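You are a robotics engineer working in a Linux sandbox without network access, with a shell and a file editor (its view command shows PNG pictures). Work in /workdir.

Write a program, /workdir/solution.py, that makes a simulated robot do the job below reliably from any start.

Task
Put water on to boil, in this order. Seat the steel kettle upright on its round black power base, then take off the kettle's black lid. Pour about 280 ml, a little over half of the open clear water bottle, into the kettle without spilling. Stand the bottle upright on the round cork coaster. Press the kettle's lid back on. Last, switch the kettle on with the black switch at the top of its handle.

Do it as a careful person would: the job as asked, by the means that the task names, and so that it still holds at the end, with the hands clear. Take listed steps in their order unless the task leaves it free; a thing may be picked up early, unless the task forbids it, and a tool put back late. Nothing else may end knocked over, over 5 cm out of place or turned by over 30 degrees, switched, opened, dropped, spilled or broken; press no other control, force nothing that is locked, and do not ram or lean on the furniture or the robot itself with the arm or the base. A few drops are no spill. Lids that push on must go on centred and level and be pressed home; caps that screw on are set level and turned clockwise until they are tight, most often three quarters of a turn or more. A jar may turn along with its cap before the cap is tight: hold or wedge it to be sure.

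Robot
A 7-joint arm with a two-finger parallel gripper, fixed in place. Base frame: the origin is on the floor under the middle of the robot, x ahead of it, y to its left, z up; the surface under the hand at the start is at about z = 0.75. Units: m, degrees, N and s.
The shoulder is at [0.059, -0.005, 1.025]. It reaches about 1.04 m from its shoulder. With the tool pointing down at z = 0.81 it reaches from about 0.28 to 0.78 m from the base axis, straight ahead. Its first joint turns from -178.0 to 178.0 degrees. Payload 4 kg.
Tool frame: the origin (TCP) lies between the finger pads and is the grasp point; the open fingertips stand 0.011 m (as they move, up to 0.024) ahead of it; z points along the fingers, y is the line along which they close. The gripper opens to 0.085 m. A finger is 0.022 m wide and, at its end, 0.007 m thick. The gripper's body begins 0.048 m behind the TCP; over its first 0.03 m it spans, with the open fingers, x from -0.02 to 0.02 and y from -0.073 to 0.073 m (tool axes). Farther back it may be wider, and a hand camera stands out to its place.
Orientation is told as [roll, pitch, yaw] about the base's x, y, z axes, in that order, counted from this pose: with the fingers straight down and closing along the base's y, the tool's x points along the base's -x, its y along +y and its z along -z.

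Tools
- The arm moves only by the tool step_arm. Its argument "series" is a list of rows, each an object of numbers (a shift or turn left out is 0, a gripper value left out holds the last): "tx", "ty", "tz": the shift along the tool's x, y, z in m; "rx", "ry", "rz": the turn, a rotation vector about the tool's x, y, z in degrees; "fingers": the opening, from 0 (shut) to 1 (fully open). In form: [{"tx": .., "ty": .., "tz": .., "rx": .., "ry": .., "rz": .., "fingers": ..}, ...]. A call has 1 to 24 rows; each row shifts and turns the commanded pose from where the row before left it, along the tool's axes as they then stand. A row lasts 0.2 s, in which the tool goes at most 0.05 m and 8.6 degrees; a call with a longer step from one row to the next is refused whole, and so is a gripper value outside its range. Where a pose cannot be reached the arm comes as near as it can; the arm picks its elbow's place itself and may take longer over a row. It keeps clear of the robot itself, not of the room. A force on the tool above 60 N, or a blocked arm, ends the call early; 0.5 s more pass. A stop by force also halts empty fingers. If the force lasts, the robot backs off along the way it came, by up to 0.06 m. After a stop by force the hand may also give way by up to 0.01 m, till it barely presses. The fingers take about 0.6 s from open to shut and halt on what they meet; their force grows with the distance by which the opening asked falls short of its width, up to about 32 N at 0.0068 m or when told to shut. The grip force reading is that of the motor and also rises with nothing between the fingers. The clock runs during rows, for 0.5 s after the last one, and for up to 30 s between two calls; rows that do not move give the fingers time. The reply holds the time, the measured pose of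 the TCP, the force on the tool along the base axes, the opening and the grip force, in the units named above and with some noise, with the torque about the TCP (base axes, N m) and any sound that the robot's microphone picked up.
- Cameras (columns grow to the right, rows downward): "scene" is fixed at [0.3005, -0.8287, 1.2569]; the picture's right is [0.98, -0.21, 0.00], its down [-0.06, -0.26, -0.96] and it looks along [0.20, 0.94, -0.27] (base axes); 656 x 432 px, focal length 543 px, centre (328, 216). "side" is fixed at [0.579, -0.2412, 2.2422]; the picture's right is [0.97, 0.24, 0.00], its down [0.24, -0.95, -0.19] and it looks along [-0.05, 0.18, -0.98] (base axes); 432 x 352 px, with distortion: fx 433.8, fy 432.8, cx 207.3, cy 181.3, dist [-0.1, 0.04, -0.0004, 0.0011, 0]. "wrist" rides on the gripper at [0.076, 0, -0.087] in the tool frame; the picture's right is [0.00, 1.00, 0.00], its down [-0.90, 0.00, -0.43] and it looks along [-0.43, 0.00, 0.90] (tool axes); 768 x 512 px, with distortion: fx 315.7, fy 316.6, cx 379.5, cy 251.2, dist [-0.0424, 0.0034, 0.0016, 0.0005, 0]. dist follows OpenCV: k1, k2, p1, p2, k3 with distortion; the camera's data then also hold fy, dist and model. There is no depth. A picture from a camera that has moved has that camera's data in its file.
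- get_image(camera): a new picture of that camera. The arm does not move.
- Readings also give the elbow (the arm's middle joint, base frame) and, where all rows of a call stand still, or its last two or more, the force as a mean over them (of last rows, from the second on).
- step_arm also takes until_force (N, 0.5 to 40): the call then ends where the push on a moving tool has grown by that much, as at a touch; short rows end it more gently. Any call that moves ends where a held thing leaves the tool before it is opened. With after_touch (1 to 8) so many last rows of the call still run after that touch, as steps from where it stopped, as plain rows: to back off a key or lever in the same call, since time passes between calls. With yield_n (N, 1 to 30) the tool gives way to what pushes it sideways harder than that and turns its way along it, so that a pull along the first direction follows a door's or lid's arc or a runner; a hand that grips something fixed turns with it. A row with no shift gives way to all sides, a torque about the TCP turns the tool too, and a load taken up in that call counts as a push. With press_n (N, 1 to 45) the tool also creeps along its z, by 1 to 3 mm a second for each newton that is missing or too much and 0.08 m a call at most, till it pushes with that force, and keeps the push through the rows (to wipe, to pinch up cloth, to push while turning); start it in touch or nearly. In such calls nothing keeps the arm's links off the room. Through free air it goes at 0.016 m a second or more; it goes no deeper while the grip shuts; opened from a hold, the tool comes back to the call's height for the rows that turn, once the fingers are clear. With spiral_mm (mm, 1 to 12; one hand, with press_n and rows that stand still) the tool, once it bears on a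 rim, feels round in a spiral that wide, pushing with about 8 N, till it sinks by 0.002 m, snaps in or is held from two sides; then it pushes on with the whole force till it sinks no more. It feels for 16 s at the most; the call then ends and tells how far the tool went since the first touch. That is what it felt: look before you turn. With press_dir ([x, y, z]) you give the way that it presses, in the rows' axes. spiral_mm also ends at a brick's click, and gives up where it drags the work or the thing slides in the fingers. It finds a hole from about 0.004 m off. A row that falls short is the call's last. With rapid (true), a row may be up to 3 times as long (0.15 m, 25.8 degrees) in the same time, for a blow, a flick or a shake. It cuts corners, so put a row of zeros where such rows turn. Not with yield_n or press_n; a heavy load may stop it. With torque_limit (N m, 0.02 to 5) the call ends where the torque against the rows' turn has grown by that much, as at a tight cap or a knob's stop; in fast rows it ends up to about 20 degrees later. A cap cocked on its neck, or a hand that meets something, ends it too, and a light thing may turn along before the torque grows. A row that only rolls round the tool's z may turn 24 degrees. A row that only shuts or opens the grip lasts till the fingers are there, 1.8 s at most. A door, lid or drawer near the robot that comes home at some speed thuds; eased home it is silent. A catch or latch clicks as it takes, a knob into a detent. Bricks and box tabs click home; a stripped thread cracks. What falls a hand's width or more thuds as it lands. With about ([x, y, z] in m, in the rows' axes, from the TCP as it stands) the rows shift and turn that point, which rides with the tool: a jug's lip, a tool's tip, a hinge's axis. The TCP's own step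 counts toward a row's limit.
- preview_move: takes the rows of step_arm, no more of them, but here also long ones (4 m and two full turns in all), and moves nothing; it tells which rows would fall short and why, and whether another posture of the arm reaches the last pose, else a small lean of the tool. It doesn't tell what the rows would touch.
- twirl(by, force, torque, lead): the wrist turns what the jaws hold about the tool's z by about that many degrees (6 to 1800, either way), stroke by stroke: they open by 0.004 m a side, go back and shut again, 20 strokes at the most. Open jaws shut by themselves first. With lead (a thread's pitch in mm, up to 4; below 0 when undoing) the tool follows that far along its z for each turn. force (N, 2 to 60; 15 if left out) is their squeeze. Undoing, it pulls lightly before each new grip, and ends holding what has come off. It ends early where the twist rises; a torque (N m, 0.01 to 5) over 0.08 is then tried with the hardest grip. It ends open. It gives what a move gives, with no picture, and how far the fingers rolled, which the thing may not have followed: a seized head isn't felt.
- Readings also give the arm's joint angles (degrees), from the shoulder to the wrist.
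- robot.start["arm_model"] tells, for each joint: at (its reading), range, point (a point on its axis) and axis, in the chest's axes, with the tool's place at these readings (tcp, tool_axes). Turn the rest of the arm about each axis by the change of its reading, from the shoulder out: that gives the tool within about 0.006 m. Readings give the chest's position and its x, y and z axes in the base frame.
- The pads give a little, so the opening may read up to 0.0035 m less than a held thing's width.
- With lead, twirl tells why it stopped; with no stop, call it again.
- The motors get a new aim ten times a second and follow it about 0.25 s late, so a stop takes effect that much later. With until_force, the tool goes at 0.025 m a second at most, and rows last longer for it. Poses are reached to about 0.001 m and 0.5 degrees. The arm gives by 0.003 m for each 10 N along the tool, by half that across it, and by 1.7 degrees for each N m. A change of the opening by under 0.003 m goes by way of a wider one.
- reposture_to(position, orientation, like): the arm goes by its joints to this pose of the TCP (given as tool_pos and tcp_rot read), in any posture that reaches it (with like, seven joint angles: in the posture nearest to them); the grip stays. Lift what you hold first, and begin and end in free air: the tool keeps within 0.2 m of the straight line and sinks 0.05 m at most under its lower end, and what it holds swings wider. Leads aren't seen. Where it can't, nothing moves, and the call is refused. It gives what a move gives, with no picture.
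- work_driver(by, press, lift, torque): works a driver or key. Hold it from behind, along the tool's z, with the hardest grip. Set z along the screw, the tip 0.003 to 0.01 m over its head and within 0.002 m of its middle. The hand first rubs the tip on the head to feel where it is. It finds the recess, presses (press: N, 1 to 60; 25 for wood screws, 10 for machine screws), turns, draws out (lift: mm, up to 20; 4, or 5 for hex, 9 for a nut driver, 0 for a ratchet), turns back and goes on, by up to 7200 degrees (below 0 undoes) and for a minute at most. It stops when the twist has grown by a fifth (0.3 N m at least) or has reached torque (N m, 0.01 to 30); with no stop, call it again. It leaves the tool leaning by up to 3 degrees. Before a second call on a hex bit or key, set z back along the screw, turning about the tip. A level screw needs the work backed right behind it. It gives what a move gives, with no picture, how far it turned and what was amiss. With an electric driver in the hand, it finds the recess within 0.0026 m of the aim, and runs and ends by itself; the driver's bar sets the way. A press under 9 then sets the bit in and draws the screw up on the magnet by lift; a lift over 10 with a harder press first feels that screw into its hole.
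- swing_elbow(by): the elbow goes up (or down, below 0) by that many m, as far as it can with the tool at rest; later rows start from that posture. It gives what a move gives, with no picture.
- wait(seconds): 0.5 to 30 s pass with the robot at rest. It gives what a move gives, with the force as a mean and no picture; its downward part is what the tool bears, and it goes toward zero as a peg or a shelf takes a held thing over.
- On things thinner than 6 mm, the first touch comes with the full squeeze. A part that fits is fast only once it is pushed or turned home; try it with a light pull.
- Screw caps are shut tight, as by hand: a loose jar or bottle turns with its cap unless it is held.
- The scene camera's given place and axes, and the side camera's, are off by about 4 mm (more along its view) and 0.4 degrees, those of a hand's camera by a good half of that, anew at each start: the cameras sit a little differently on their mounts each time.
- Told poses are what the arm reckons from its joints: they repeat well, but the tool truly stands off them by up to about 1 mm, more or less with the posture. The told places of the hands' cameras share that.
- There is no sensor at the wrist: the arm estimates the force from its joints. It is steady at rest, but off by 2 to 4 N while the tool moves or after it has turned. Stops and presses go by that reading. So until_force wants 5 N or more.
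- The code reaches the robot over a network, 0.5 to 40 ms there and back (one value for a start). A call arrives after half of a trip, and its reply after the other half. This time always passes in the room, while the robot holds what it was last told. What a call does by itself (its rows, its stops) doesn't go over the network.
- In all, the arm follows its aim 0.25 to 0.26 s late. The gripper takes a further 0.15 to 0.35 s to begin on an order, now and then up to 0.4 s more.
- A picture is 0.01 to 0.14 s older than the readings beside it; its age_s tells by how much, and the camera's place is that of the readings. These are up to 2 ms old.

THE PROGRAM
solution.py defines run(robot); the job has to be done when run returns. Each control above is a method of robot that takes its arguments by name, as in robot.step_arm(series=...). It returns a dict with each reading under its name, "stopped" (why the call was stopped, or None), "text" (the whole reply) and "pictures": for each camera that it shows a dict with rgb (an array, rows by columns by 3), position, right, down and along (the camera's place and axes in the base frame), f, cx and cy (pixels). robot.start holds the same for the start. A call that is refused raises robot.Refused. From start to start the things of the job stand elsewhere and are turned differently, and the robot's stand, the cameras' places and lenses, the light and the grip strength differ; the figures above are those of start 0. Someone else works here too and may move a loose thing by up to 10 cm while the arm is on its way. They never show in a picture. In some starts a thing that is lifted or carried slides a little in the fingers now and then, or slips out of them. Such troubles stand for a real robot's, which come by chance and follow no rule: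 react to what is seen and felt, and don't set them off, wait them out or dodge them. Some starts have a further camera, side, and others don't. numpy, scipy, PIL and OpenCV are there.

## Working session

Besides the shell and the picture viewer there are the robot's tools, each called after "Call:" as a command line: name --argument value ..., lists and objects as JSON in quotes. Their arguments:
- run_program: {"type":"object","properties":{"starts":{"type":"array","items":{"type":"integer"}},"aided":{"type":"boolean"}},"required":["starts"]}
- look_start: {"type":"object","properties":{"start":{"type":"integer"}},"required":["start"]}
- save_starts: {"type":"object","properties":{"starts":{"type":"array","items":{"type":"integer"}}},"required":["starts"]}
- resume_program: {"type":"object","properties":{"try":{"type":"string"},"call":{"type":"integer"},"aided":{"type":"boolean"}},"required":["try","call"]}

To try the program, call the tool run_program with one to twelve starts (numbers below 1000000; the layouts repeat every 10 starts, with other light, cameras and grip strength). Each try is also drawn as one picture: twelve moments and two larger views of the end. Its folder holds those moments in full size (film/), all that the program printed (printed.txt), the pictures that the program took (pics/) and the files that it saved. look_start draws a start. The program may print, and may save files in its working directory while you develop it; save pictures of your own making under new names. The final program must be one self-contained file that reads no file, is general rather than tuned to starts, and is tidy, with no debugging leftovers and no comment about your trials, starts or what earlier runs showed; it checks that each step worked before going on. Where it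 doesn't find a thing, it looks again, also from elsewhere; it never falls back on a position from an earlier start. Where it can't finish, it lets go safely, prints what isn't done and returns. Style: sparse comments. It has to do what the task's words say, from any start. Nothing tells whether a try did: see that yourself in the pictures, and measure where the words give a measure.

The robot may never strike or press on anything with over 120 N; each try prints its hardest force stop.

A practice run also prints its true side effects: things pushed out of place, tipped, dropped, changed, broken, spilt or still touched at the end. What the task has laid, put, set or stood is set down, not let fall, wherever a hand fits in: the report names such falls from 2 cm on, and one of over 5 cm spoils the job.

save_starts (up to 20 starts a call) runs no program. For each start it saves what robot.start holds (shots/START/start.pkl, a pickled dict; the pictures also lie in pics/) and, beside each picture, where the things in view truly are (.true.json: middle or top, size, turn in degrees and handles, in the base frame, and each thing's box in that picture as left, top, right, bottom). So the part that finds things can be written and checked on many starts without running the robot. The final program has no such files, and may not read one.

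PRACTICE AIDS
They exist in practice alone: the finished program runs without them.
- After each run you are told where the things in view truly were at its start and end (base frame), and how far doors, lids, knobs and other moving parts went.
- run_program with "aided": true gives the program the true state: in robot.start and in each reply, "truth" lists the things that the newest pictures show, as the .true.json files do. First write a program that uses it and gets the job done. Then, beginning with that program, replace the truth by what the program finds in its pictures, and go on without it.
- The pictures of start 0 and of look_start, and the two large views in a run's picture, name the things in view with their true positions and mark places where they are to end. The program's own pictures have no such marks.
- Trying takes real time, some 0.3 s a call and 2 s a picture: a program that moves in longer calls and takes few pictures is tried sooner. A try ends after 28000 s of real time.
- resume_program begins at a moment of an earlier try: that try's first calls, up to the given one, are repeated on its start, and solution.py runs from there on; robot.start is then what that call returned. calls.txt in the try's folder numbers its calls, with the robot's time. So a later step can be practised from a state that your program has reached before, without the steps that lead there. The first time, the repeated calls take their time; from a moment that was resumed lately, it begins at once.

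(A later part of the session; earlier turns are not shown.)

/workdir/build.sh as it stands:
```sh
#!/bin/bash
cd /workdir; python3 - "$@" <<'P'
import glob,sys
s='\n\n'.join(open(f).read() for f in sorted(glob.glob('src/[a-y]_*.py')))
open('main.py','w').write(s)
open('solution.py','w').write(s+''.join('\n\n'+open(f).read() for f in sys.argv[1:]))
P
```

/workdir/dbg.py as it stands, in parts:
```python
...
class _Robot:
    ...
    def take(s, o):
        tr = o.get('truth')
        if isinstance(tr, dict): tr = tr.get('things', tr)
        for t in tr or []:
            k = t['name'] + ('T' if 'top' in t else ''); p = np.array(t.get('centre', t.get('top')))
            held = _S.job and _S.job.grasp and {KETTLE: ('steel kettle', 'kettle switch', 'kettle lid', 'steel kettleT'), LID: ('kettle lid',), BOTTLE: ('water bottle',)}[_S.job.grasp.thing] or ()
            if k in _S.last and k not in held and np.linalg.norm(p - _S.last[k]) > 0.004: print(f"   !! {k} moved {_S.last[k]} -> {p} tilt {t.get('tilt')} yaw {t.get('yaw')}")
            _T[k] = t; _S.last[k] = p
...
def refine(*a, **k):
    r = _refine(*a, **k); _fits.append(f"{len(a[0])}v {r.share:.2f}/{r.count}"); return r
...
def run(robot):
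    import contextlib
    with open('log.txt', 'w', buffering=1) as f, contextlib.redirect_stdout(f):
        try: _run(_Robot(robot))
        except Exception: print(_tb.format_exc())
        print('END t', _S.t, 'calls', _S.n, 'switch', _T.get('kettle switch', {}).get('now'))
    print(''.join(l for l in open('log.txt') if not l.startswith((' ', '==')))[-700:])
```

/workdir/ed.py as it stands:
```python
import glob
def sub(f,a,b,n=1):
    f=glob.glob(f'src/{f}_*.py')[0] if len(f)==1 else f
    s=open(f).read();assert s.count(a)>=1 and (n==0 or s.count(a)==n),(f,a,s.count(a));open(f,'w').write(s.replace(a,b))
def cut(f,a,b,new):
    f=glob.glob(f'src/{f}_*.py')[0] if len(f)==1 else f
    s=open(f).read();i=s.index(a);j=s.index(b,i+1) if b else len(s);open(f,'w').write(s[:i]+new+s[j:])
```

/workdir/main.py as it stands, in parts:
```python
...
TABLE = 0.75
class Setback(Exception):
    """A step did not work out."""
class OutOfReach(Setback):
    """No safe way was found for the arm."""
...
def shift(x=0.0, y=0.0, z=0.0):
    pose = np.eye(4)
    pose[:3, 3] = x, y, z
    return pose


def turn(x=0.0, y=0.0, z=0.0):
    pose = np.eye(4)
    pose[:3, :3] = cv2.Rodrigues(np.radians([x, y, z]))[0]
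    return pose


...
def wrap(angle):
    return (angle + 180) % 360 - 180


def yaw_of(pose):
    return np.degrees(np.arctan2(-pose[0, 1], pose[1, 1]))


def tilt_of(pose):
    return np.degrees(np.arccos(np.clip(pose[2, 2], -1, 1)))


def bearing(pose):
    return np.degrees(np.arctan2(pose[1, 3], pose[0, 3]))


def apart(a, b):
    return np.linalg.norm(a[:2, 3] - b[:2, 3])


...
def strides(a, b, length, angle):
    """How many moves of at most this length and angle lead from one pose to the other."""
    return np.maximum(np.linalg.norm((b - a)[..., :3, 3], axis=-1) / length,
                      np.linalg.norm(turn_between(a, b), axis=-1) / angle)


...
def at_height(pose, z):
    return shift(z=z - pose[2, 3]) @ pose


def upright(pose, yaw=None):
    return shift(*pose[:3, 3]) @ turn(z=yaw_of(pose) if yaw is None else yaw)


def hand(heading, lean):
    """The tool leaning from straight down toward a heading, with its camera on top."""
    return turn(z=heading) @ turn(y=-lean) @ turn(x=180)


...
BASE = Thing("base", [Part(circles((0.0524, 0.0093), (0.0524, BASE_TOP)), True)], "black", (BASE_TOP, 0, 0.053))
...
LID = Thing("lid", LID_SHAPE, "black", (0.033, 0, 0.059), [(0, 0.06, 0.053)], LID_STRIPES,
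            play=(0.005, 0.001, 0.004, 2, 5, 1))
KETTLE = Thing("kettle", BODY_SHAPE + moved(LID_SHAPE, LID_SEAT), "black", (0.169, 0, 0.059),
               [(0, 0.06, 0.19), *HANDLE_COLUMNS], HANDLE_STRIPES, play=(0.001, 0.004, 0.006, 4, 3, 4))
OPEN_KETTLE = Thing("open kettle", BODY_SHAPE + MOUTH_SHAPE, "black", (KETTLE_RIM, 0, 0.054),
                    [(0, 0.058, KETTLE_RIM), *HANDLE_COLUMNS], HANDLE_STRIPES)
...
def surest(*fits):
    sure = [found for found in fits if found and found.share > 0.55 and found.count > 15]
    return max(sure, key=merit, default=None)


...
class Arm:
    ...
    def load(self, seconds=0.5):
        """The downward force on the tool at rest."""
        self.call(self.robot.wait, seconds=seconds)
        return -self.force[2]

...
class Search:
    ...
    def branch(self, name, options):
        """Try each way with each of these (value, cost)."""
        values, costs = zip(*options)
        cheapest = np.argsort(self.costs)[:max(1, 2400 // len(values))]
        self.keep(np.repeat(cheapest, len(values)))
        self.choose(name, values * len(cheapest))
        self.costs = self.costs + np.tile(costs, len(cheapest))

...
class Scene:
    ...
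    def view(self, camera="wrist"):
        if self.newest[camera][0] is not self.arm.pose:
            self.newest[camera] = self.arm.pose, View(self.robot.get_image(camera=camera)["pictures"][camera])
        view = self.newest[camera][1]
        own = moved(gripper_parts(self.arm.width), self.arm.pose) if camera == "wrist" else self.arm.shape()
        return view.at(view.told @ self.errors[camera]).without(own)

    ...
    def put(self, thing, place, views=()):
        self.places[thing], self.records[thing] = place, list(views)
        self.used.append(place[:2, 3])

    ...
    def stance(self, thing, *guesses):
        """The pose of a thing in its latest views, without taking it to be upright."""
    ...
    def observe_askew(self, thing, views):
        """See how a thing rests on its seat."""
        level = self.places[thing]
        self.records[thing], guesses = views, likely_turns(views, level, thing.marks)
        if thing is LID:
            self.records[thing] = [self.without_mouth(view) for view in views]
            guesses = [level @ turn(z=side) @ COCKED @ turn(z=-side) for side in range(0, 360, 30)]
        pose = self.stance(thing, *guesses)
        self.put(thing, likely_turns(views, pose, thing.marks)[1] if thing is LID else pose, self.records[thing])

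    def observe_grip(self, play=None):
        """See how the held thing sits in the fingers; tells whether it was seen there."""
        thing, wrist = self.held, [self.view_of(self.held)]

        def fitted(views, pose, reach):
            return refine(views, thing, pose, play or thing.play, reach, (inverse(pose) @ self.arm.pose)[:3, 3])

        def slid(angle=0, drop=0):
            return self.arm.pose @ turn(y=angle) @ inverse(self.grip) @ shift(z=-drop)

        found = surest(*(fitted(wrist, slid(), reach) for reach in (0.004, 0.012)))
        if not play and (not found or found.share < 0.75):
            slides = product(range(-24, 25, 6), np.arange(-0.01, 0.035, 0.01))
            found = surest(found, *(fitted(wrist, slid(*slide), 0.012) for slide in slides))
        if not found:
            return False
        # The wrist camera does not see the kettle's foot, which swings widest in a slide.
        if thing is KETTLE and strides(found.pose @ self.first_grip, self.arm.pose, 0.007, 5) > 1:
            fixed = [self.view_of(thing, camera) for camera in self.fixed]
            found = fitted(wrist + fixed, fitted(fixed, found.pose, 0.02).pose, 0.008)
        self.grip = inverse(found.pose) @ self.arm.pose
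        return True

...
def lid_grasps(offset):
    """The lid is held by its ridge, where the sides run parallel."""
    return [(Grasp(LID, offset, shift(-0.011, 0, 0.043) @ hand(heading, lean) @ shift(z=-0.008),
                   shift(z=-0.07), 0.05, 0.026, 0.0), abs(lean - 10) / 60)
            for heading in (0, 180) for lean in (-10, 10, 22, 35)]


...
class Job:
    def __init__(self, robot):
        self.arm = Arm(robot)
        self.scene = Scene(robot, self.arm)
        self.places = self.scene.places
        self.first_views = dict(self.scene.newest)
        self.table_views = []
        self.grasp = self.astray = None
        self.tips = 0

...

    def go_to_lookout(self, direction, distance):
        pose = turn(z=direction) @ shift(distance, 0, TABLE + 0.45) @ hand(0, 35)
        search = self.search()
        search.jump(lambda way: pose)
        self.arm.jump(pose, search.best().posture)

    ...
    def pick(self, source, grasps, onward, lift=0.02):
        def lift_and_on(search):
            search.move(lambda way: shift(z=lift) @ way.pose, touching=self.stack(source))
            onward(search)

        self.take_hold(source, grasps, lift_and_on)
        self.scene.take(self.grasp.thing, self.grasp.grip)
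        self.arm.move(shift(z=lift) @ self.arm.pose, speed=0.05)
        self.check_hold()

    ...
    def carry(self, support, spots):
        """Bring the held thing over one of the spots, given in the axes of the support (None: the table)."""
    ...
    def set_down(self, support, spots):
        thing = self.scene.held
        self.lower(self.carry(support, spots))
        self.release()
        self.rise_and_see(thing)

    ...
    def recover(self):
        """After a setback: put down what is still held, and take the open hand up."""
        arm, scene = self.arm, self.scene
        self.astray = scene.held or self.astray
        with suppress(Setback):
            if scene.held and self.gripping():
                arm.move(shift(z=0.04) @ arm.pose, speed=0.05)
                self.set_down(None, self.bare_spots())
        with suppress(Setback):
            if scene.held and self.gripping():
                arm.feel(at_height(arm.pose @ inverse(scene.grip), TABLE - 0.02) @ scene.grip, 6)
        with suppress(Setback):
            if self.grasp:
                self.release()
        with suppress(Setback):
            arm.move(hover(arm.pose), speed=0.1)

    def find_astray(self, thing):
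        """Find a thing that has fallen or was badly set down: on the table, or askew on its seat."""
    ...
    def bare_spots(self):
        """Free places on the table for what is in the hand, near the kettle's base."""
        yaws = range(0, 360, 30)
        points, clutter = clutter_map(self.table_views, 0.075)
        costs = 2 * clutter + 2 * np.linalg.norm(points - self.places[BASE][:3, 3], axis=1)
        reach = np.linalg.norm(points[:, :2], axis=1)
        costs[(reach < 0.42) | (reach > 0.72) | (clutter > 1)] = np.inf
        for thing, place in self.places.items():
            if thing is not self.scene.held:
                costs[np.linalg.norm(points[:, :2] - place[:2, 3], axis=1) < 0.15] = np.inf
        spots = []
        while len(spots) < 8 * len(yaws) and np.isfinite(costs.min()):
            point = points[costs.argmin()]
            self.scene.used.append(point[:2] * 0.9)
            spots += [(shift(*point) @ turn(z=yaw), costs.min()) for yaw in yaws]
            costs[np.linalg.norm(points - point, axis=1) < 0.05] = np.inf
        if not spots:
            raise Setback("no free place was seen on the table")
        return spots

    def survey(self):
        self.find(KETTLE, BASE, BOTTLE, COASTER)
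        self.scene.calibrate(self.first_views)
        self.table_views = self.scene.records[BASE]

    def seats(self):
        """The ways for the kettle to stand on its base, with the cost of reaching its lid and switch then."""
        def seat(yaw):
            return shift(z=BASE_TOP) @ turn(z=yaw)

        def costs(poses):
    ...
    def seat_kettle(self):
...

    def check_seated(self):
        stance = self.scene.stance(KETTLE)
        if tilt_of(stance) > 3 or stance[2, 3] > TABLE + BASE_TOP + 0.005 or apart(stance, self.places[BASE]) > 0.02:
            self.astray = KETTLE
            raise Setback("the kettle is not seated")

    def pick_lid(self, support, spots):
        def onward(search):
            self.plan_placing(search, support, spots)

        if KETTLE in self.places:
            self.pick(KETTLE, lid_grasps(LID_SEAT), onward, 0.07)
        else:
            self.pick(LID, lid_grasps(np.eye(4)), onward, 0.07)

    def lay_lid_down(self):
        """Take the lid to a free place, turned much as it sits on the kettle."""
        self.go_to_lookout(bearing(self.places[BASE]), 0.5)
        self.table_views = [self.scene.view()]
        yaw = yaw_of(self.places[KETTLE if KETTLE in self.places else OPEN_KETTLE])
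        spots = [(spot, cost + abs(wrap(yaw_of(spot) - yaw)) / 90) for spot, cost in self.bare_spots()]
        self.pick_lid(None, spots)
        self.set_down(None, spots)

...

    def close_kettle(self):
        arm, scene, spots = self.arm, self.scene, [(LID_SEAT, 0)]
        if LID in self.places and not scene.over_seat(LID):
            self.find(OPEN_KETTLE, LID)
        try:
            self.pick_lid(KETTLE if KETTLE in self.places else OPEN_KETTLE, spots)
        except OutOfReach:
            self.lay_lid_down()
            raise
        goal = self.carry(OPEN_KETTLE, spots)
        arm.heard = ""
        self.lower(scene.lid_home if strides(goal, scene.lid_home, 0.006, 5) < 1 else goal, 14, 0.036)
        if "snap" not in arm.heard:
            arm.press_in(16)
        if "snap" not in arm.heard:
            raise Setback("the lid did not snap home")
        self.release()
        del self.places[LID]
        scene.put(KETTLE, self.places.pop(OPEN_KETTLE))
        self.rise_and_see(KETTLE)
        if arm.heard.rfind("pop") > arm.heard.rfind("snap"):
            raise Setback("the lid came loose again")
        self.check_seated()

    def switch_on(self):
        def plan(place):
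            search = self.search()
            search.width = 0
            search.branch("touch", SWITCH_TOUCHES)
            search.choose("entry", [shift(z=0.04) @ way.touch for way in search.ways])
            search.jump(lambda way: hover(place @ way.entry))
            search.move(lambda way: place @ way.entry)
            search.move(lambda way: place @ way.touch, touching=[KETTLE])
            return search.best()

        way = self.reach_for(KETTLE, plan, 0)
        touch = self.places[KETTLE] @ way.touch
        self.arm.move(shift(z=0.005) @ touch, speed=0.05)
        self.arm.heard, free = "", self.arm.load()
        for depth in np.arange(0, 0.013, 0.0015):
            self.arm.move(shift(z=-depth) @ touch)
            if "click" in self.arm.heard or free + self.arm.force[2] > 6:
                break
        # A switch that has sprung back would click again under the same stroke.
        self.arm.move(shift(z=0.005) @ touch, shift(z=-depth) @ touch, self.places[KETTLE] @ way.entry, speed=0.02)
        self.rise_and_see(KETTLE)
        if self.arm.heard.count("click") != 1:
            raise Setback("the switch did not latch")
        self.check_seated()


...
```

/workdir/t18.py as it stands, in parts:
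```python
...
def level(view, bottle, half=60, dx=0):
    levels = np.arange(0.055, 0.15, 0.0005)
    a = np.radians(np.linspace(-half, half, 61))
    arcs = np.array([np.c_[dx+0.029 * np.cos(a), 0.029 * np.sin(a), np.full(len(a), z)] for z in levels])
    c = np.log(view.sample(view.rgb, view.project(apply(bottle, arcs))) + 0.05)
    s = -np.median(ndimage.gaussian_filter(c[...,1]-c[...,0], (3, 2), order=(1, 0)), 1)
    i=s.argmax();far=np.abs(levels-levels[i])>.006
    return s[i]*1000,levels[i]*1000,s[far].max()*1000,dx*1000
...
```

View /workdir/v/a.png

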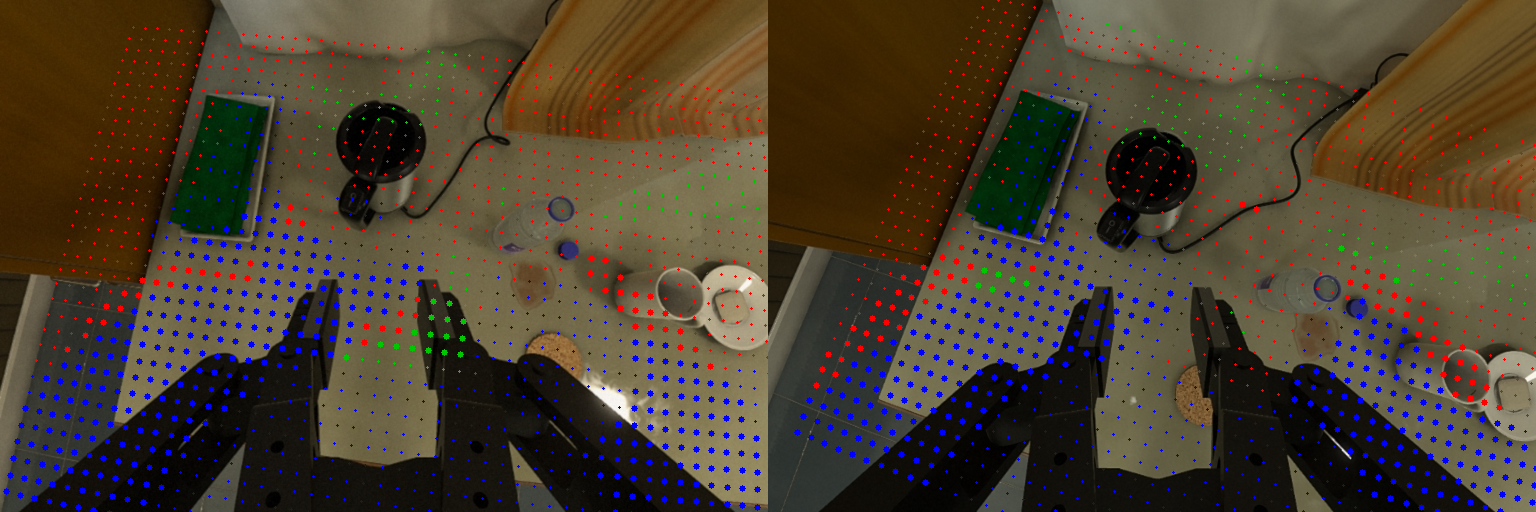

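```bash
cd /workdir && cat > e_8.py <<'E'
from ed import *
sub('g','shift(-0.011, 0, 0.043)','shift(-0.008, 0, 0.043)')
sub('g','''    """The lid is held by its ridge, where the sides run parallel."""
''','''    """The lid is held by the middle of its ridge."""
''')
sub('g','''    def go_to_lookout(self, direction, distance):
        pose = turn(z=direction) @ shift(distance, 0, TABLE + 0.45) @ hand(0, 35)''','''    def go_to_lookout(self, direction, distance, lean=35):
        pose = turn(z=direction) @ shift(distance, 0, TABLE + 0.45) @ hand(0, lean)''')
sub('g','''        self.go_to_lookout(bearing(self.places[BASE]), 0.5)
        self.table_views = [self.scene.view()]
        yaw = yaw_of(self.places[KETTLE if KETTLE in self.places else OPEN_KETTLE])
        spots = [(spot, cost + abs(wrap(yaw_of(spot) - yaw)) / 90) for spot, cost in self.bare_spots()]
''','''        yaw = yaw_of(self.places[self.kettle()])
        spots = [(spot, cost + abs(wrap(yaw_of(spot) - yaw)) / 90) for spot, cost in self.look_for_room()]
''')
sub('g','self.pick_lid(KETTLE if KETTLE in self.places else OPEN_KETTLE, spots)','self.pick_lid(self.kettle(), spots)')
sub('g','''    def go_to_lookout''','''    def kettle(self):
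        return KETTLE if KETTLE in self.places else OPEN_KETTLE

    def go_to_lookout''')
sub('g','''        if not spots:
            raise Setback("no free place was seen on the table")
        return spots
''','''        return spots

    def look_for_room(self):
        self.table_views = []
        for aside in (0, 25, -25):
            self.go_to_lookout(bearing(self.places[BASE]) + aside, 0.47, 15)
            self.table_views.append(self.scene.view())
            spots = self.bare_spots()
            if spots:
                return spots
        raise Setback("no free place was seen on the table")
''')
sub('e','''        values, costs = zip(*options)
''','''        if not options:
            raise OutOfReach(f"there was no {name} to choose")
        values, costs = zip(*options)
''')
sub('g','''                self.set_down(None, self.bare_spots())
''','''                self.set_down(None, self.vacated + [(spot, cost + 2) for spot, cost in self.bare_spots()])
''')
sub('g','''        self.scene.take(self.grasp.thing, self.grasp.grip)
''','''        place = self.places[source] @ self.grasp.offset
        self.vacated = [(place, 0)] if place[2, 3] < TABLE + 0.003 else []
        self.scene.take(self.grasp.thing, self.grasp.grip)
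''')
sub('g','''        self.table_views = []
        self.grasp''','''        self.table_views, self.vacated = [], []
        self.grasp''')
sub('f','slides = product(range(-24, 25, 6), np.arange(-0.01, 0.035, 0.01))','''swing = 64 if thing is LID else 24
            slides = product(range(-swing, swing + 1, 8 if thing is LID else 6), np.arange(-0.01, 0.035, 0.01))''')
cut('g','    def check_seated','    def pick_lid','''    def on_base(self, kettle):
        seat = self.scene.seat(KETTLE)
        return tilt_of(kettle) <= 3 and kettle[2, 3] < seat[2, 3] + 0.005 and apart(kettle, seat) < 0.02

    def check_seated(self):
        if not self.on_base(self.scene.stance(KETTLE)):
            self.find_astray(KETTLE)
            if not self.on_base(self.places[KETTLE]):
                raise Setback("the kettle is not seated")

''')
sub('g','''        goal = self.carry(OPEN_KETTLE, spots)
''','''        goal = self.carry(OPEN_KETTLE, spots)
        if strides(scene.first_grip, scene.grip, 0.008, 12) > 1:
            raise Setback("the lid has slid in the fingers")
''')
sub('g','''            raise Setback("the lid came loose again")
        self.check_seated()

    def switch_on(self):
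''','''            raise Setback("the lid came loose again")

    def press_switch(self):
''')
sub('g','''        self.arm.heard, free = "", self.arm.load()
''','''        free = self.arm.load()
''')
sub('g','''if "click" in self.arm.heard or free''','''if self.switched_on() or free''')
cut('g','''        if self.arm.heard.count("click") != 1''','''

def run''','''
    def switched_on(self):
        return self.arm.heard.count("click") % 2 == 1

    def switch_on(self):
        if not self.on_base(self.places[KETTLE]):
            self.seat_kettle()
        self.check_seated()
        if not self.switched_on():
            self.press_switch()
            self.check_seated()
        if not self.switched_on():
            raise Setback("the switch did not latch")
''')
sub('f','''        self.put(thing, likely_turns''','''        if tilt_of(pose) <= 3 and abs(pose[2, 3] - level[2, 3]) < 0.005:
            pose = refine(views, thing, at_height(upright(pose), level[2, 3])).pose
        self.put(thing, likely_turns''')
E
python3 e_8.py; ./build.sh dbg.py; cat t24.py | head -20; python3 t24.py 028_start127:146:160
```

```text
from rp import *
for a in sys.argv[1:]:
    name,lo,hi=a.split(':');r=Run(name);G=None
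    for e in r.log:
        if not int(lo)<=e['n']<=int(hi): continue
        j=r.job(e);sc=j.scene
        if e['kind']!='grip':
            if e['thing']=='base': sc.records[BASE]=[sc.view_of(BASE)];print('   base',err(BASE,sc.places[BASE],e),sc.observe(BASE),err(BASE,sc.places[BASE],e))
            continue
        if G is None: G=G0=sc.grip
        sc.grip,sc.first_grip=G,G0;t=time.time();ok=sc.observe_grip();G=sc.grip
        print(name,e['n'],ok,len(r.near(e['n'])),err(sc.held,j.arm.pose@inverse(G),e),round(time.time()-t,1))
028_start127 148 True 1 [-1.6  0.2 -2.2  0.1] 0.1
028_start127 150 True 1 [-3.3  1.5  0.6  4.5] 2.1
028_start127 153 True 1 [-1.9  0.6 -2.1  1.9] 0.1
028_start127 155 True 3 [-1.4 -0.4 -3.1  1.9] 0.1
028_start127 159 True 1 [-0.8  0.2 -2.3  1.7] 0.1
```

```bash
cd /workdir && cat > e_9.py <<'E'
from ed import *
cut('f','swing = 64 if','            found = surest(found, *','''slides = product(thing.play[4] * np.linspace(-12, 12, 15), np.arange(-0.01, 0.035, 0.01))
''')
sub('g','''        arm.heard = ""
''','')
sub('g','if "snap" not in arm.heard:','if not self.lid_snapped():',2)
sub('g','if arm.heard.rfind("pop") > arm.heard.rfind("snap"):','if not self.lid_snapped():')
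sub('g','''    def close_kettle''','''    def lid_snapped(self):
        return self.arm.heard.rfind("snap") > self.arm.heard.rfind("pop")

    def close_kettle''')
sub('dbg.py',"np.linalg.norm(p - _S.last[k]) > 0.004:","(np.linalg.norm(p - _S.last[k]) > 0.004 or (k in ('mug','bottle cap','white tray','saucer') and (p != _S.last[k]).any())):")
sub('dbg.py',"if not l.startswith((' ', '==')))","if not l.startswith((' ', '==')) or '!!' in l and 'kettle' not in l and 'curtain' not in l)")
E
python3 e_9.py; ./build.sh dbg.py; python3 t24.py 028_start127:146:160 028_start139:78:82 021_start112:140:160; cat runs/028*/log.txt | grep -o '!! [a-zA-Z ]*' | sort | uniq -c
```

```text
028_start127 148 True 1 [-1.6  0.2 -2.2  0.1] 0.1
028_start127 150 True 1 [-4.1  2.4  1.7  4. ] 2.3
028_start127 153 True 1 [-2.6 -0.4 -5.1  1.4] 0.1
028_start127 155 True 3 [-2.1 -1.7 -6.6  1.2] 0.1
028_start127 159 True 1 [-1.2 -1.5 -6.1  0.7] 0.1
028_start139 78 True 1 [ 1.   0.8 -0.9  0. ] 0.1
028_start139 80 True 1 [ 1.   1.  -2.1  0. ] 1.6
021_start112 143 True 1 [-1.8  0.2  1.6 -1. ] 0.3
021_start112 146 True 3 [-3.   1.  -0.2 -2.3] 8.1
   base [1.4 0.  0.  0. ] True [1.4 0.  0.  0. ]
021_start112 150 True 3 [-1.8  0.5 -0.8 -0.4] 7.4
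   base [1.4 0.  0.  0. ] True [1.4 0.  0.  0. ]
021_start112 155 True 3 [-2.5  4.2 -0.8  0.5] 0.5
   base [-35.4  14.1   0.    0. ] True [-35.4  14.1   0.    0. ]
021_start112 159 True 3 [-1.   5.8 -0.5  0.5] 0.6
   base [-35.4  14.1   0.    0. ] True [ 0.8 -0.4  0.   0. ]
     10 !! kettle switch moved 
      1 !! steel kettle moved 
      1 !! water bottle moved 
```

Call:
run_program --starts '[120,133,127,139,141,142,144,145,146,148]' --aided true

```text
start 120: the program ran to its end; ended at 295 s after 183 calls; force stops 0; side effects: none; picture: runs/029_start120/film.png
truly, at the start (base frame, m): steel kettle middle [0.661, 0.225, 0.839], turned 20.0 degrees; kettle base top [0.557, 0.003, 0.763], turned -155.0 degrees; water bottle middle [0.695, -0.211, 0.854], turned -24.0 degrees; coaster top [0.39, -0.017, 0.756], turned 99.0 degrees; kettle switch middle [0.723, 0.248, 0.93], turned to 0.0 degrees (shut 0.0, open 14.0)
truly, at the end (base frame, m): steel kettle middle [0.576, -0.015, 0.852], turned -45.0 degrees; water bottle middle [0.39, -0.017, 0.86], turned 66.0 degrees; coaster top [0.39, -0.017, 0.756], turned 99.0 degrees; kettle switch middle [0.622, -0.061, 0.939], turned to 14.0 degrees (shut 0.0, open 14.0); kettle lid middle [0.558, 0.003, 0.925], turned -45.0 degrees; kettle base middle [0.557, 0.003, 0.761], turned -78.0 degrees; kettle cord middle [0.775, -0.094, 0.772]; bottle cap middle [0.59, -0.21, 0.757], turned -90.0 degrees; coaster middle [0.39, -0.017, 0.753], turned 99.0 degrees; mug middle [0.515, -0.35, 0.797], turned -125.0 degrees
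truly, parts that move: kettle switch turns from 0 (shut) to 14 (open) degrees: 0 at the start, 0 to 14 on the way, 14 at the end
About 272 ml are poured.
END t 295.0 calls 183 switch 14.0

start 133: the program ran to its end; ended at 302 s after 194 calls; force stops 0; side effects: none; picture: runs/029_start133/film.png
truly, at the start (base frame, m): steel kettle middle [0.56, 0.127, 0.839], turned 90.0 degrees; kettle base top [0.714, 0.091, 0.763], turned 166.0 degrees; water bottle middle [0.645, -0.14, 0.854], turned -72.0 degrees; coaster top [0.442, -0.242, 0.756], turned -70.0 degrees; kettle switch middle [0.56, 0.193, 0.93], turned to 0.0 degrees (shut 0.0, open 14.0); kettle lid middle [0.56, 0.102, 0.912], turned 90.0 degrees
truly, at the end (base frame, m): steel kettle middle [0.689, 0.097, 0.852], turned 165.0 degrees; water bottle middle [0.441, -0.243, 0.86], turned 168.0 degrees; coaster top [0.442, -0.242, 0.756], turned -70.0 degrees; kettle switch middle [0.625, 0.114, 0.939], turned to 14.0 degrees (shut 0.0, open 14.0); kettle lid middle [0.713, 0.09, 0.925], turned 165.0 degrees; kettle base middle [0.714, 0.091, 0.761], turned -117.0 degrees; white tray middle [0.726, 0.379, 0.758], turned -88.0 degrees; kettle cord middle [0.84, -0.086, 0.769]; face cloth middle [0.724, 0.392, 0.764], its own corners [[0.589, 0.346, 0.773], [0.591, 0.437, 0.773], [0.853, 0.436, 0.77], [0.85, 0.344, 0.767]], 36% lying open
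truly, parts that move: kettle switch turns from 0 (shut) to 14 (open) degrees: 0 at the start, 0 to 14 on the way, 14 at the end; cutlery drawer slides from 0 (shut) to 310 (open) mm: 0 at the start, 0 to 0 on the way, 0 at the end; sundries drawer slides from 0 (shut) to 310 (open) mm: 0 at the start, 0 to 0 on the way, 0 at the end
About 272 ml are poured.
END t 302.0 calls 194 switch 14.0

start 127: the program ran to its end; ended at 300 s after 185 calls; force stops 0; side effects: none; picture: runs/029_start127/film.png
truly, at the start (base frame, m): steel kettle middle [0.47, 0.264, 0.839], turned 40.0 degrees; kettle base top [0.744, 0.02, 0.763], turned 99.0 degrees; water bottle middle [0.664, -0.299, 0.854], turned -86.0 degrees; coaster top [0.313, -0.086, 0.756], turned -166.0 degrees; kettle switch middle [0.521, 0.307, 0.93], turned to 0.0 degrees (shut 0.0, open 14.0); kettle lid middle [0.451, 0.248, 0.912], turned 40.0 degrees
truly, at the end (base frame, m): steel kettle middle [0.758, 0.001, 0.852], turned -45.0 degrees; kettle base top [0.744, 0.02, 0.763], turned 99.0 degrees; water bottle middle [0.308, -0.083, 0.86], turned -107.0 degrees; coaster top [0.313, -0.086, 0.756], turned -166.0 degrees; kettle switch middle [0.804, -0.046, 0.939], turned to 14.0 degrees (shut 0.0, open 14.0); kettle lid middle [0.74, 0.018, 0.925], turned -45.0 degrees; kettle cord middle [0.834, -0.011, 0.76]; kettle base middle [0.744, 0.02, 0.761], turned 176.0 degrees; white curtain middle [0.949, 0.136, 1.351], its own corners [[0.934, 0.487, 0.752], [1.019, -0.249, 0.751], [0.971, -0.163, 1.964], [0.929, 0.449, 1.965]], 5% lying open; bottle cap middle [0.59, -0.16, 0.757], turned -90.0 degrees
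truly, parts that move: kettle switch turns from 0 (shut) to 14 (open) degrees: 0 at the start, 0 to 14 on the way, 14 at the end
About 276 ml are poured.
END t 299.9 calls 185 switch 14.0

start 139: the program ran to its end; ended at 562 s after 478 calls; force stops 0; side effects: none; picture: runs/029_start139/film.png
truly, at the start (base frame, m): steel kettle middle [0.602, 0.217, 0.839], turned 93.0 degrees; kettle base top [0.754, -0.004, 0.763], turned 105.0 degrees; water bottle middle [0.75, -0.208, 0.854], turned -138.0 degrees; coaster top [0.301, -0.099, 0.756], turned -85.0 degrees; kettle switch middle [0.598, 0.283, 0.93], turned to 0.0 degrees (shut 0.0, open 14.0)
truly, at the end (base frame, m): steel kettle middle [0.734, 0.006, 0.852], turned 151.0 degrees; water bottle middle [0.305, -0.088, 0.86], turned 144.0 degrees; coaster top [0.301, -0.1, 0.756], turned -85.0 degrees; kettle switch middle [0.676, 0.038, 0.943], turned to -0.0 degrees (shut 0.0, open 14.0)
truly, parts that move: kettle switch turns from 0 (shut) to 14 (open) degrees: 0 at the start, 0 to 0 on the way, -0 at the end
Setback: the arm stopped: stopped in row 10: the held thing left the tool; the commanded pose is now the measured one.
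Setback: the lid was not seen clearly.
Setback: the lid was not seen clearly.
About 280 ml are poured.
Setback: the lid was not where it had been seen.
Setback: the lid was not where it had been seen.
Setback: the lid was not where it had been seen.
Setback: the lid was not where it had been seen.
Setback: the lid was not where it had been seen.
Setback: the lid was not where it had been seen.
Not done: pressing the lid back on; switching the kettle on
END t 561.9 calls 478 switch -0.0

start 141: the program ran to its end; ended at 290 s after 183 calls; force stops 0; side effects: none; picture: runs/029_start141/film.png
truly, at the start (base frame, m): steel kettle middle [0.557, 0.095, 0.839], turned 148.0 degrees; kettle base top [0.833, 0.102, 0.763], turned 167.0 degrees; water bottle middle [0.689, -0.306, 0.854], turned -54.0 degrees; coaster top [0.296, 0.047, 0.756], turned -152.0 degrees; kettle switch middle [0.501, 0.13, 0.93], turned to 0.0 degrees (shut 0.0, open 14.0); mug middle [0.565, -0.35, 0.797], turned -125.0 degrees
truly, at the end (base frame, m): steel kettle middle [0.805, 0.107, 0.852], turned 165.0 degrees; water bottle middle [0.297, 0.046, 0.86], turned 51.0 degrees; coaster top [0.296, 0.047, 0.756], turned -152.0 degrees; kettle switch middle [0.742, 0.124, 0.939], turned to 14.0 degrees (shut 0.0, open 14.0); kettle lid middle [0.83, 0.1, 0.925], turned 166.0 degrees; kettle base middle [0.833, 0.102, 0.761], turned -116.0 degrees; white curtain middle [0.999, 0.086, 1.351], its own corners [[0.984, 0.437, 0.752], [1.069, -0.299, 0.751], [1.021, -0.212, 1.964], [0.979, 0.399, 1.965]], 5% lying open; kettle cord middle [0.918, -0.035, 0.76]; white tray middle [0.726, 0.429, 0.758], turned -87.0 degrees; face cloth middle [0.724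, 0.443, 0.764], its own corners [[0.589, 0.396, 0.773], [0.591, 0.487, 0.773], [0.853, 0.486, 0.77], [0.85, 0.394, 0.767]], 36% lying open
truly, parts that move: kettle switch turns from 0 (shut) to 14 (open) degrees: 0 at the start, 0 to 14 on the way, 14 at the end; cutlery drawer slides from 0 (shut) to 310 (open) mm: 0 at the start, 0 to 0 on the way, 0 at the end
About 283 ml are poured.
END t 290.0 calls 183 switch 14.0

start 142: the program ran to its end; ended at 271 s after 175 calls; force stops 0; side effects: none; picture: runs/029_start142/film.png
truly, at the start (base frame, m): steel kettle middle [0.472, 0.077, 0.839], turned 51.0 degrees; kettle base top [0.654, 0.001, 0.763], turned 81.0 degrees; water bottle middle [0.73, -0.296, 0.854], turned 161.0 degrees; coaster top [0.296, -0.026, 0.756], turned -11.0 degrees; kettle switch middle [0.513, 0.129, 0.93], turned to 0.0 degrees (shut 0.0, open 14.0); kettle lid middle [0.456, 0.058, 0.912], turned 51.0 degrees
truly, at the end (base frame, m): steel kettle middle [0.66, 0.027, 0.852], turned 74.0 degrees; water bottle middle [0.297, -0.027, 0.86], turned 87.0 degrees; coaster top [0.296, -0.026, 0.756], turned -11.0 degrees; kettle switch middle [0.678, 0.091, 0.939], turned to 14.0 degrees (shut 0.0, open 14.0); kettle lid middle [0.653, 0.003, 0.925], turned 74.0 degrees; kettle base middle [0.654, 0.001, 0.761], turned 158.0 degrees; kettle cord middle [0.779, -0.034, 0.776]; white curtain middle [0.949, 0.036, 1.351], its own corners [[0.934, 0.387, 0.752], [1.019, -0.349, 0.751], [0.971, -0.263, 1.964], [0.929, 0.349, 1.965]], 5% lying open; white tray middle [0.676, 0.379, 0.758], turned -88.0 degrees; face cloth middle [0.674, 0.392, 0.764], its own corners [[0.539, 0.346, 0.773],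 [0.541, 0.437, 0.773], [0.803, 0.436, 0.77], [0.8, 0.344, 0.767]], 36% lying open
truly, parts that move: kettle switch turns from 0 (shut) to 14 (open) degrees: 0 at the start, 0 to 14 on the way, 14 at the end; cutlery drawer slides from 0 (shut) to 310 (open) mm: 0 at the start, 0 to 0 on the way, 0 at the end
About 274 ml are poured.
END t 270.5 calls 175 switch 14.0

start 144: the program ran to its end; ended at 343 s after 216 calls; force stops 0; side effects: none; picture: runs/029_start144/film.png
truly, at the start (base frame, m): steel kettle middle [0.644, 0.242, 0.839], turned 85.0 degrees; kettle base top [0.668, -0.015, 0.763], turned -20.0 degrees; water bottle middle [0.649, -0.271, 0.854], turned 173.0 degrees; coaster top [0.298, -0.078, 0.756], turned -96.0 degrees; kettle switch middle [0.65, 0.308, 0.93], turned to 0.0 degrees (shut 0.0, open 14.0); kettle lid middle [0.642, 0.217, 0.912], turned 85.0 degrees
truly, at the end (base frame, m): steel kettle middle [0.679, 0.008, 0.852], turned 60.0 degrees; water bottle middle [0.295, -0.078, 0.86], turned 128.0 degrees; coaster top [0.298, -0.078, 0.756], turned -96.0 degrees; kettle switch middle [0.711, 0.065, 0.939], turned to 14.0 degrees (shut 0.0, open 14.0); kettle lid middle [0.666, -0.014, 0.925], turned 60.0 degrees; kettle base middle [0.668, -0.015, 0.761], turned 57.0 degrees; kettle cord middle [0.856, 0.019, 0.76]; white curtain middle [0.949, 0.136, 1.351], its own corners [[0.934, 0.487, 0.752], [1.019, -0.249, 0.751], [0.971, -0.163, 1.964], [0.929, 0.449, 1.965]], 5% lying open; socket lead middle [0.975, -0.127, 0.865]; bottle cap middle [0.59, -0.16, 0.757], turned -90.0 degrees; kettle plug middle [0.968, -0.122, 0.781], turned -90.0 degrees
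truly, parts that move: kettle switch turns from 0 (shut) to 14 (open) degrees: 0 at the start, 0 to 14 on the way, 14 at the end; sundries drawer slides from 0 (shut) to 310 (open) mm: 0 at the start, 0 to 0 on the way, 0 at the end
About 284 ml are poured.
Setback: the lid has slid in the fingers.
END t 342.9 calls 216 switch 14.0

start 145: the program ran to its end; ended at 307 s after 204 calls; force stops 0; side effects: none; picture: runs/029_start145/film.png
truly, at the start (base frame, m): steel kettle middle [0.545, 0.243, 0.839], turned 151.0 degrees; kettle base top [0.805, -0.001, 0.763], turned 5.0 degrees; water bottle middle [0.771, -0.349, 0.854], turned 27.0 degrees; coaster top [0.389, -0.191, 0.756], turned -153.0 degrees; kettle switch middle [0.487, 0.275, 0.93], turned to 0.0 degrees (shut 0.0, open 14.0); coaster middle [0.389, -0.191, 0.753], turned -153.0 degrees
truly, at the end (base frame, m): steel kettle middle [0.778, 0.006, 0.852], turned 165.0 degrees; kettle base top [0.804, -0.001, 0.763], turned 5.0 degrees; water bottle middle [0.392, -0.184, 0.86], turned -40.0 degrees; coaster top [0.389, -0.191, 0.756], turned -153.0 degrees; kettle switch middle [0.714, 0.023, 0.939], turned to 14.0 degrees (shut 0.0, open 14.0); kettle lid middle [0.802, 0.0, 0.925], turned 165.0 degrees; kettle base middle [0.804, -0.001, 0.761], turned 82.0 degrees; kettle cord middle [0.94, 0.017, 0.76]; bottle cap middle [0.64, -0.21, 0.757], turned -90.0 degrees; white curtain middle [0.999, 0.086, 1.351], its own corners [[0.984, 0.437, 0.752], [1.069, -0.299, 0.751], [1.021, -0.213, 1.964], [0.979, 0.399, 1.965]], 5% lying open; socket lead middle [1.025, -0.177, 0.865]
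truly, parts that move: kettle switch turns from 0 (shut) to 14 (open) degrees: 0 at the start, 0 to 14 on the way, 14 at the end; cutlery drawer slides from 0 (shut) to 310 (open) mm: 0 at the start, 0 to 0 on the way, 0 at the end; sundries drawer slides from 0 (shut) to 310 (open) mm: 0 at the start, 0 to 0 on the way, 0 at the end
About 270 ml are poured.
END t 306.8 calls 204 switch 14.0

start 146: the program ran to its end; ended at 295 s after 193 calls; force stops 0; side effects: none; picture: runs/029_start146/film.png
truly, at the start (base frame, m): steel kettle middle [0.51, 0.177, 0.839], turned 90.0 degrees; kettle base top [0.654, 0.196, 0.763], turned 150.0 degrees; water bottle middle [0.569, -0.049, 0.854], turned 132.0 degrees; coaster top [0.375, 0.012, 0.756], turned -156.0 degrees; kettle switch middle [0.51, 0.243, 0.93], turned to 0.0 degrees (shut 0.0, open 14.0); kettle lid middle [0.51, 0.152, 0.912], turned 90.0 degrees
truly, at the end (base frame, m): steel kettle middle [0.629, 0.203, 0.852], turned 165.0 degrees; water bottle middle [0.376, 0.014, 0.86], turned 103.0 degrees; coaster top [0.375, 0.012, 0.756], turned -155.0 degrees; kettle switch middle [0.565, 0.22, 0.939], turned to 14.0 degrees (shut 0.0, open 14.0); kettle lid middle [0.653, 0.197, 0.925], turned 165.0 degrees; kettle base middle [0.654, 0.196, 0.761], turned -133.0 degrees; white tray middle [0.676, 0.429, 0.758], turned -88.0 degrees; face cloth middle [0.674, 0.442, 0.764], its own corners [[0.539, 0.396, 0.773], [0.541, 0.487, 0.773], [0.803, 0.486, 0.77], [0.8, 0.394, 0.767]], 36% lying open; coaster middle [0.375, 0.012, 0.753], turned -155.0 degrees; kettle cord middle [0.773, -0.004, 0.776]
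truly, parts that move: kettle switch turns from 0 (shut) to 14 (open) degrees: 0 at the start, 0 to 14 on the way, 14 at the end
About 260 ml are poured.
END t 294.8 calls 193 switch 14.0

start 148: the program ran to its end; ended at 301 s after 194 calls; force stops 0; side effects: none; picture: runs/029_start148/film.png
truly, at the start (base frame, m): steel kettle middle [0.616, 0.09, 0.839], turned 149.0 degrees; kettle base top [0.806, -0.034, 0.763], turned 10.0 degrees; water bottle middle [0.541, -0.118, 0.854], turned -108.0 degrees; coaster top [0.353, -0.279, 0.756], turned 153.0 degrees; kettle switch middle [0.56, 0.124, 0.93], turned to 0.0 degrees (shut 0.0, open 14.0); coaster middle [0.353, -0.279, 0.753], turned 153.0 degrees
truly, at the end (base frame, m): steel kettle middle [0.78, -0.047, 0.852], turned -151.0 degrees; water bottle middle [0.353, -0.277, 0.86], turned -122.0 degrees; coaster top [0.353, -0.279, 0.756], turned 153.0 degrees; kettle switch middle [0.723, -0.079, 0.939], turned to 14.0 degrees (shut 0.0, open 14.0); kettle lid middle [0.802, -0.035, 0.925], turned -150.0 degrees; kettle base middle [0.807, -0.035, 0.761], turned 87.0 degrees; socket lead middle [0.975, -0.227, 0.865]; kettle cord middle [0.916, -0.023, 0.76]; white curtain middle [0.949, 0.036, 1.351], its own corners [[0.934, 0.387, 0.752], [1.019, -0.349, 0.751], [0.971, -0.263, 1.964], [0.929, 0.349, 1.965]], 5% lying open; bottle cap middle [0.59, -0.26, 0.757], turned -90.0 degrees
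truly, parts that move: kettle switch turns from 0 (shut) to 14 (open) degrees: 0 at the start, 0 to 14 on the way, 14 at the end; cutlery drawer slides from 0 (shut) to 310 (open) mm: 0 at the start, 0 to 0 on the way, 0 at the end; sundries drawer slides from 0 (shut) to 310 (open) mm: 0 at the start, 0 to 0 on the way, 0 at the end
About 297 ml are poured.
END t 301.0 calls 194 switch 14.0
```

```bash
cd /workdir && ls && wc -l src/*.py && cat lg.sh && ls runs | tail -15
```

```text
M4.npy
ba.py
build.sh
dbg.py
e1.py
e2.py
e3.py
e4.py
e_1.py
e_2.py
e_3.py
e_4.py
e_5.py
e_6.py
e_7.py
e_8.py
e_9.py
ed.py
fake.py
lg.sh
lib0.py
log.txt
main.py
mkexp.py
mont.py
pics
rp.py
runs
sh.py
shots
solution.py
src
src_bak5
start0
t1.py
t10.py
t11.py
t12.py
t13.py
t14.py
t15.py
t16.py
t17.py
t18.py
t19.py
t2.py
t20.py
t21.py
t22.py
t23.py
t24.py
t25.py
t26.py
t27.py
t28.py
t29.py
t3.py
t30.py
t31.py
t32.py
t33.py
t34.py
t35.py
t4.py
t5.py
t6.py
t7.py
t8.py
t9.py
v
viz.py
  108 src/a_geom.py
  117 src/b_shapes.py
  278 src/c_vision.py
  170 src/d_arm.py
  112 src/e_plan.py
  156 src/f_scene.py
  555 src/g_job.py
 1496 total
#!/bin/bash
# lg.sh run [pattern]; Q=1 keeps joints
grep . runs/$1/log.txt | grep -v get_image | sed -E "s/\{'stopped in row.*//; s/stopped in row ([0-9]+): the force on the tool changed.*/TOUCH\1/; s/np.float64//g; s/array//g; s/ +/ /g; s/\[ /[/g; s/ \]/]/g; s/ yaw -0.0 tilt 0.0//; s/ tilt 0.0//; s/truetilt/tt/; s/observe/obs/; s/ True//; s/\{?.mean force.?: \[[^]]*\]//; s/'//g; s/\b0\././g" | ( [ -z "$Q" ] && sed -E 's/ q\[[^]]*\]//; s/posture: \([^)]*\)//' || cat ) | grep -E "${2:-.}" | cut -c1-${W:-150}
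028_start134
028_start135
028_start136
028_start138
028_start139
029_start120
029_start127
029_start133
029_start139
029_start141
029_start142
029_start144
029_start145
029_start146
029_start148
```

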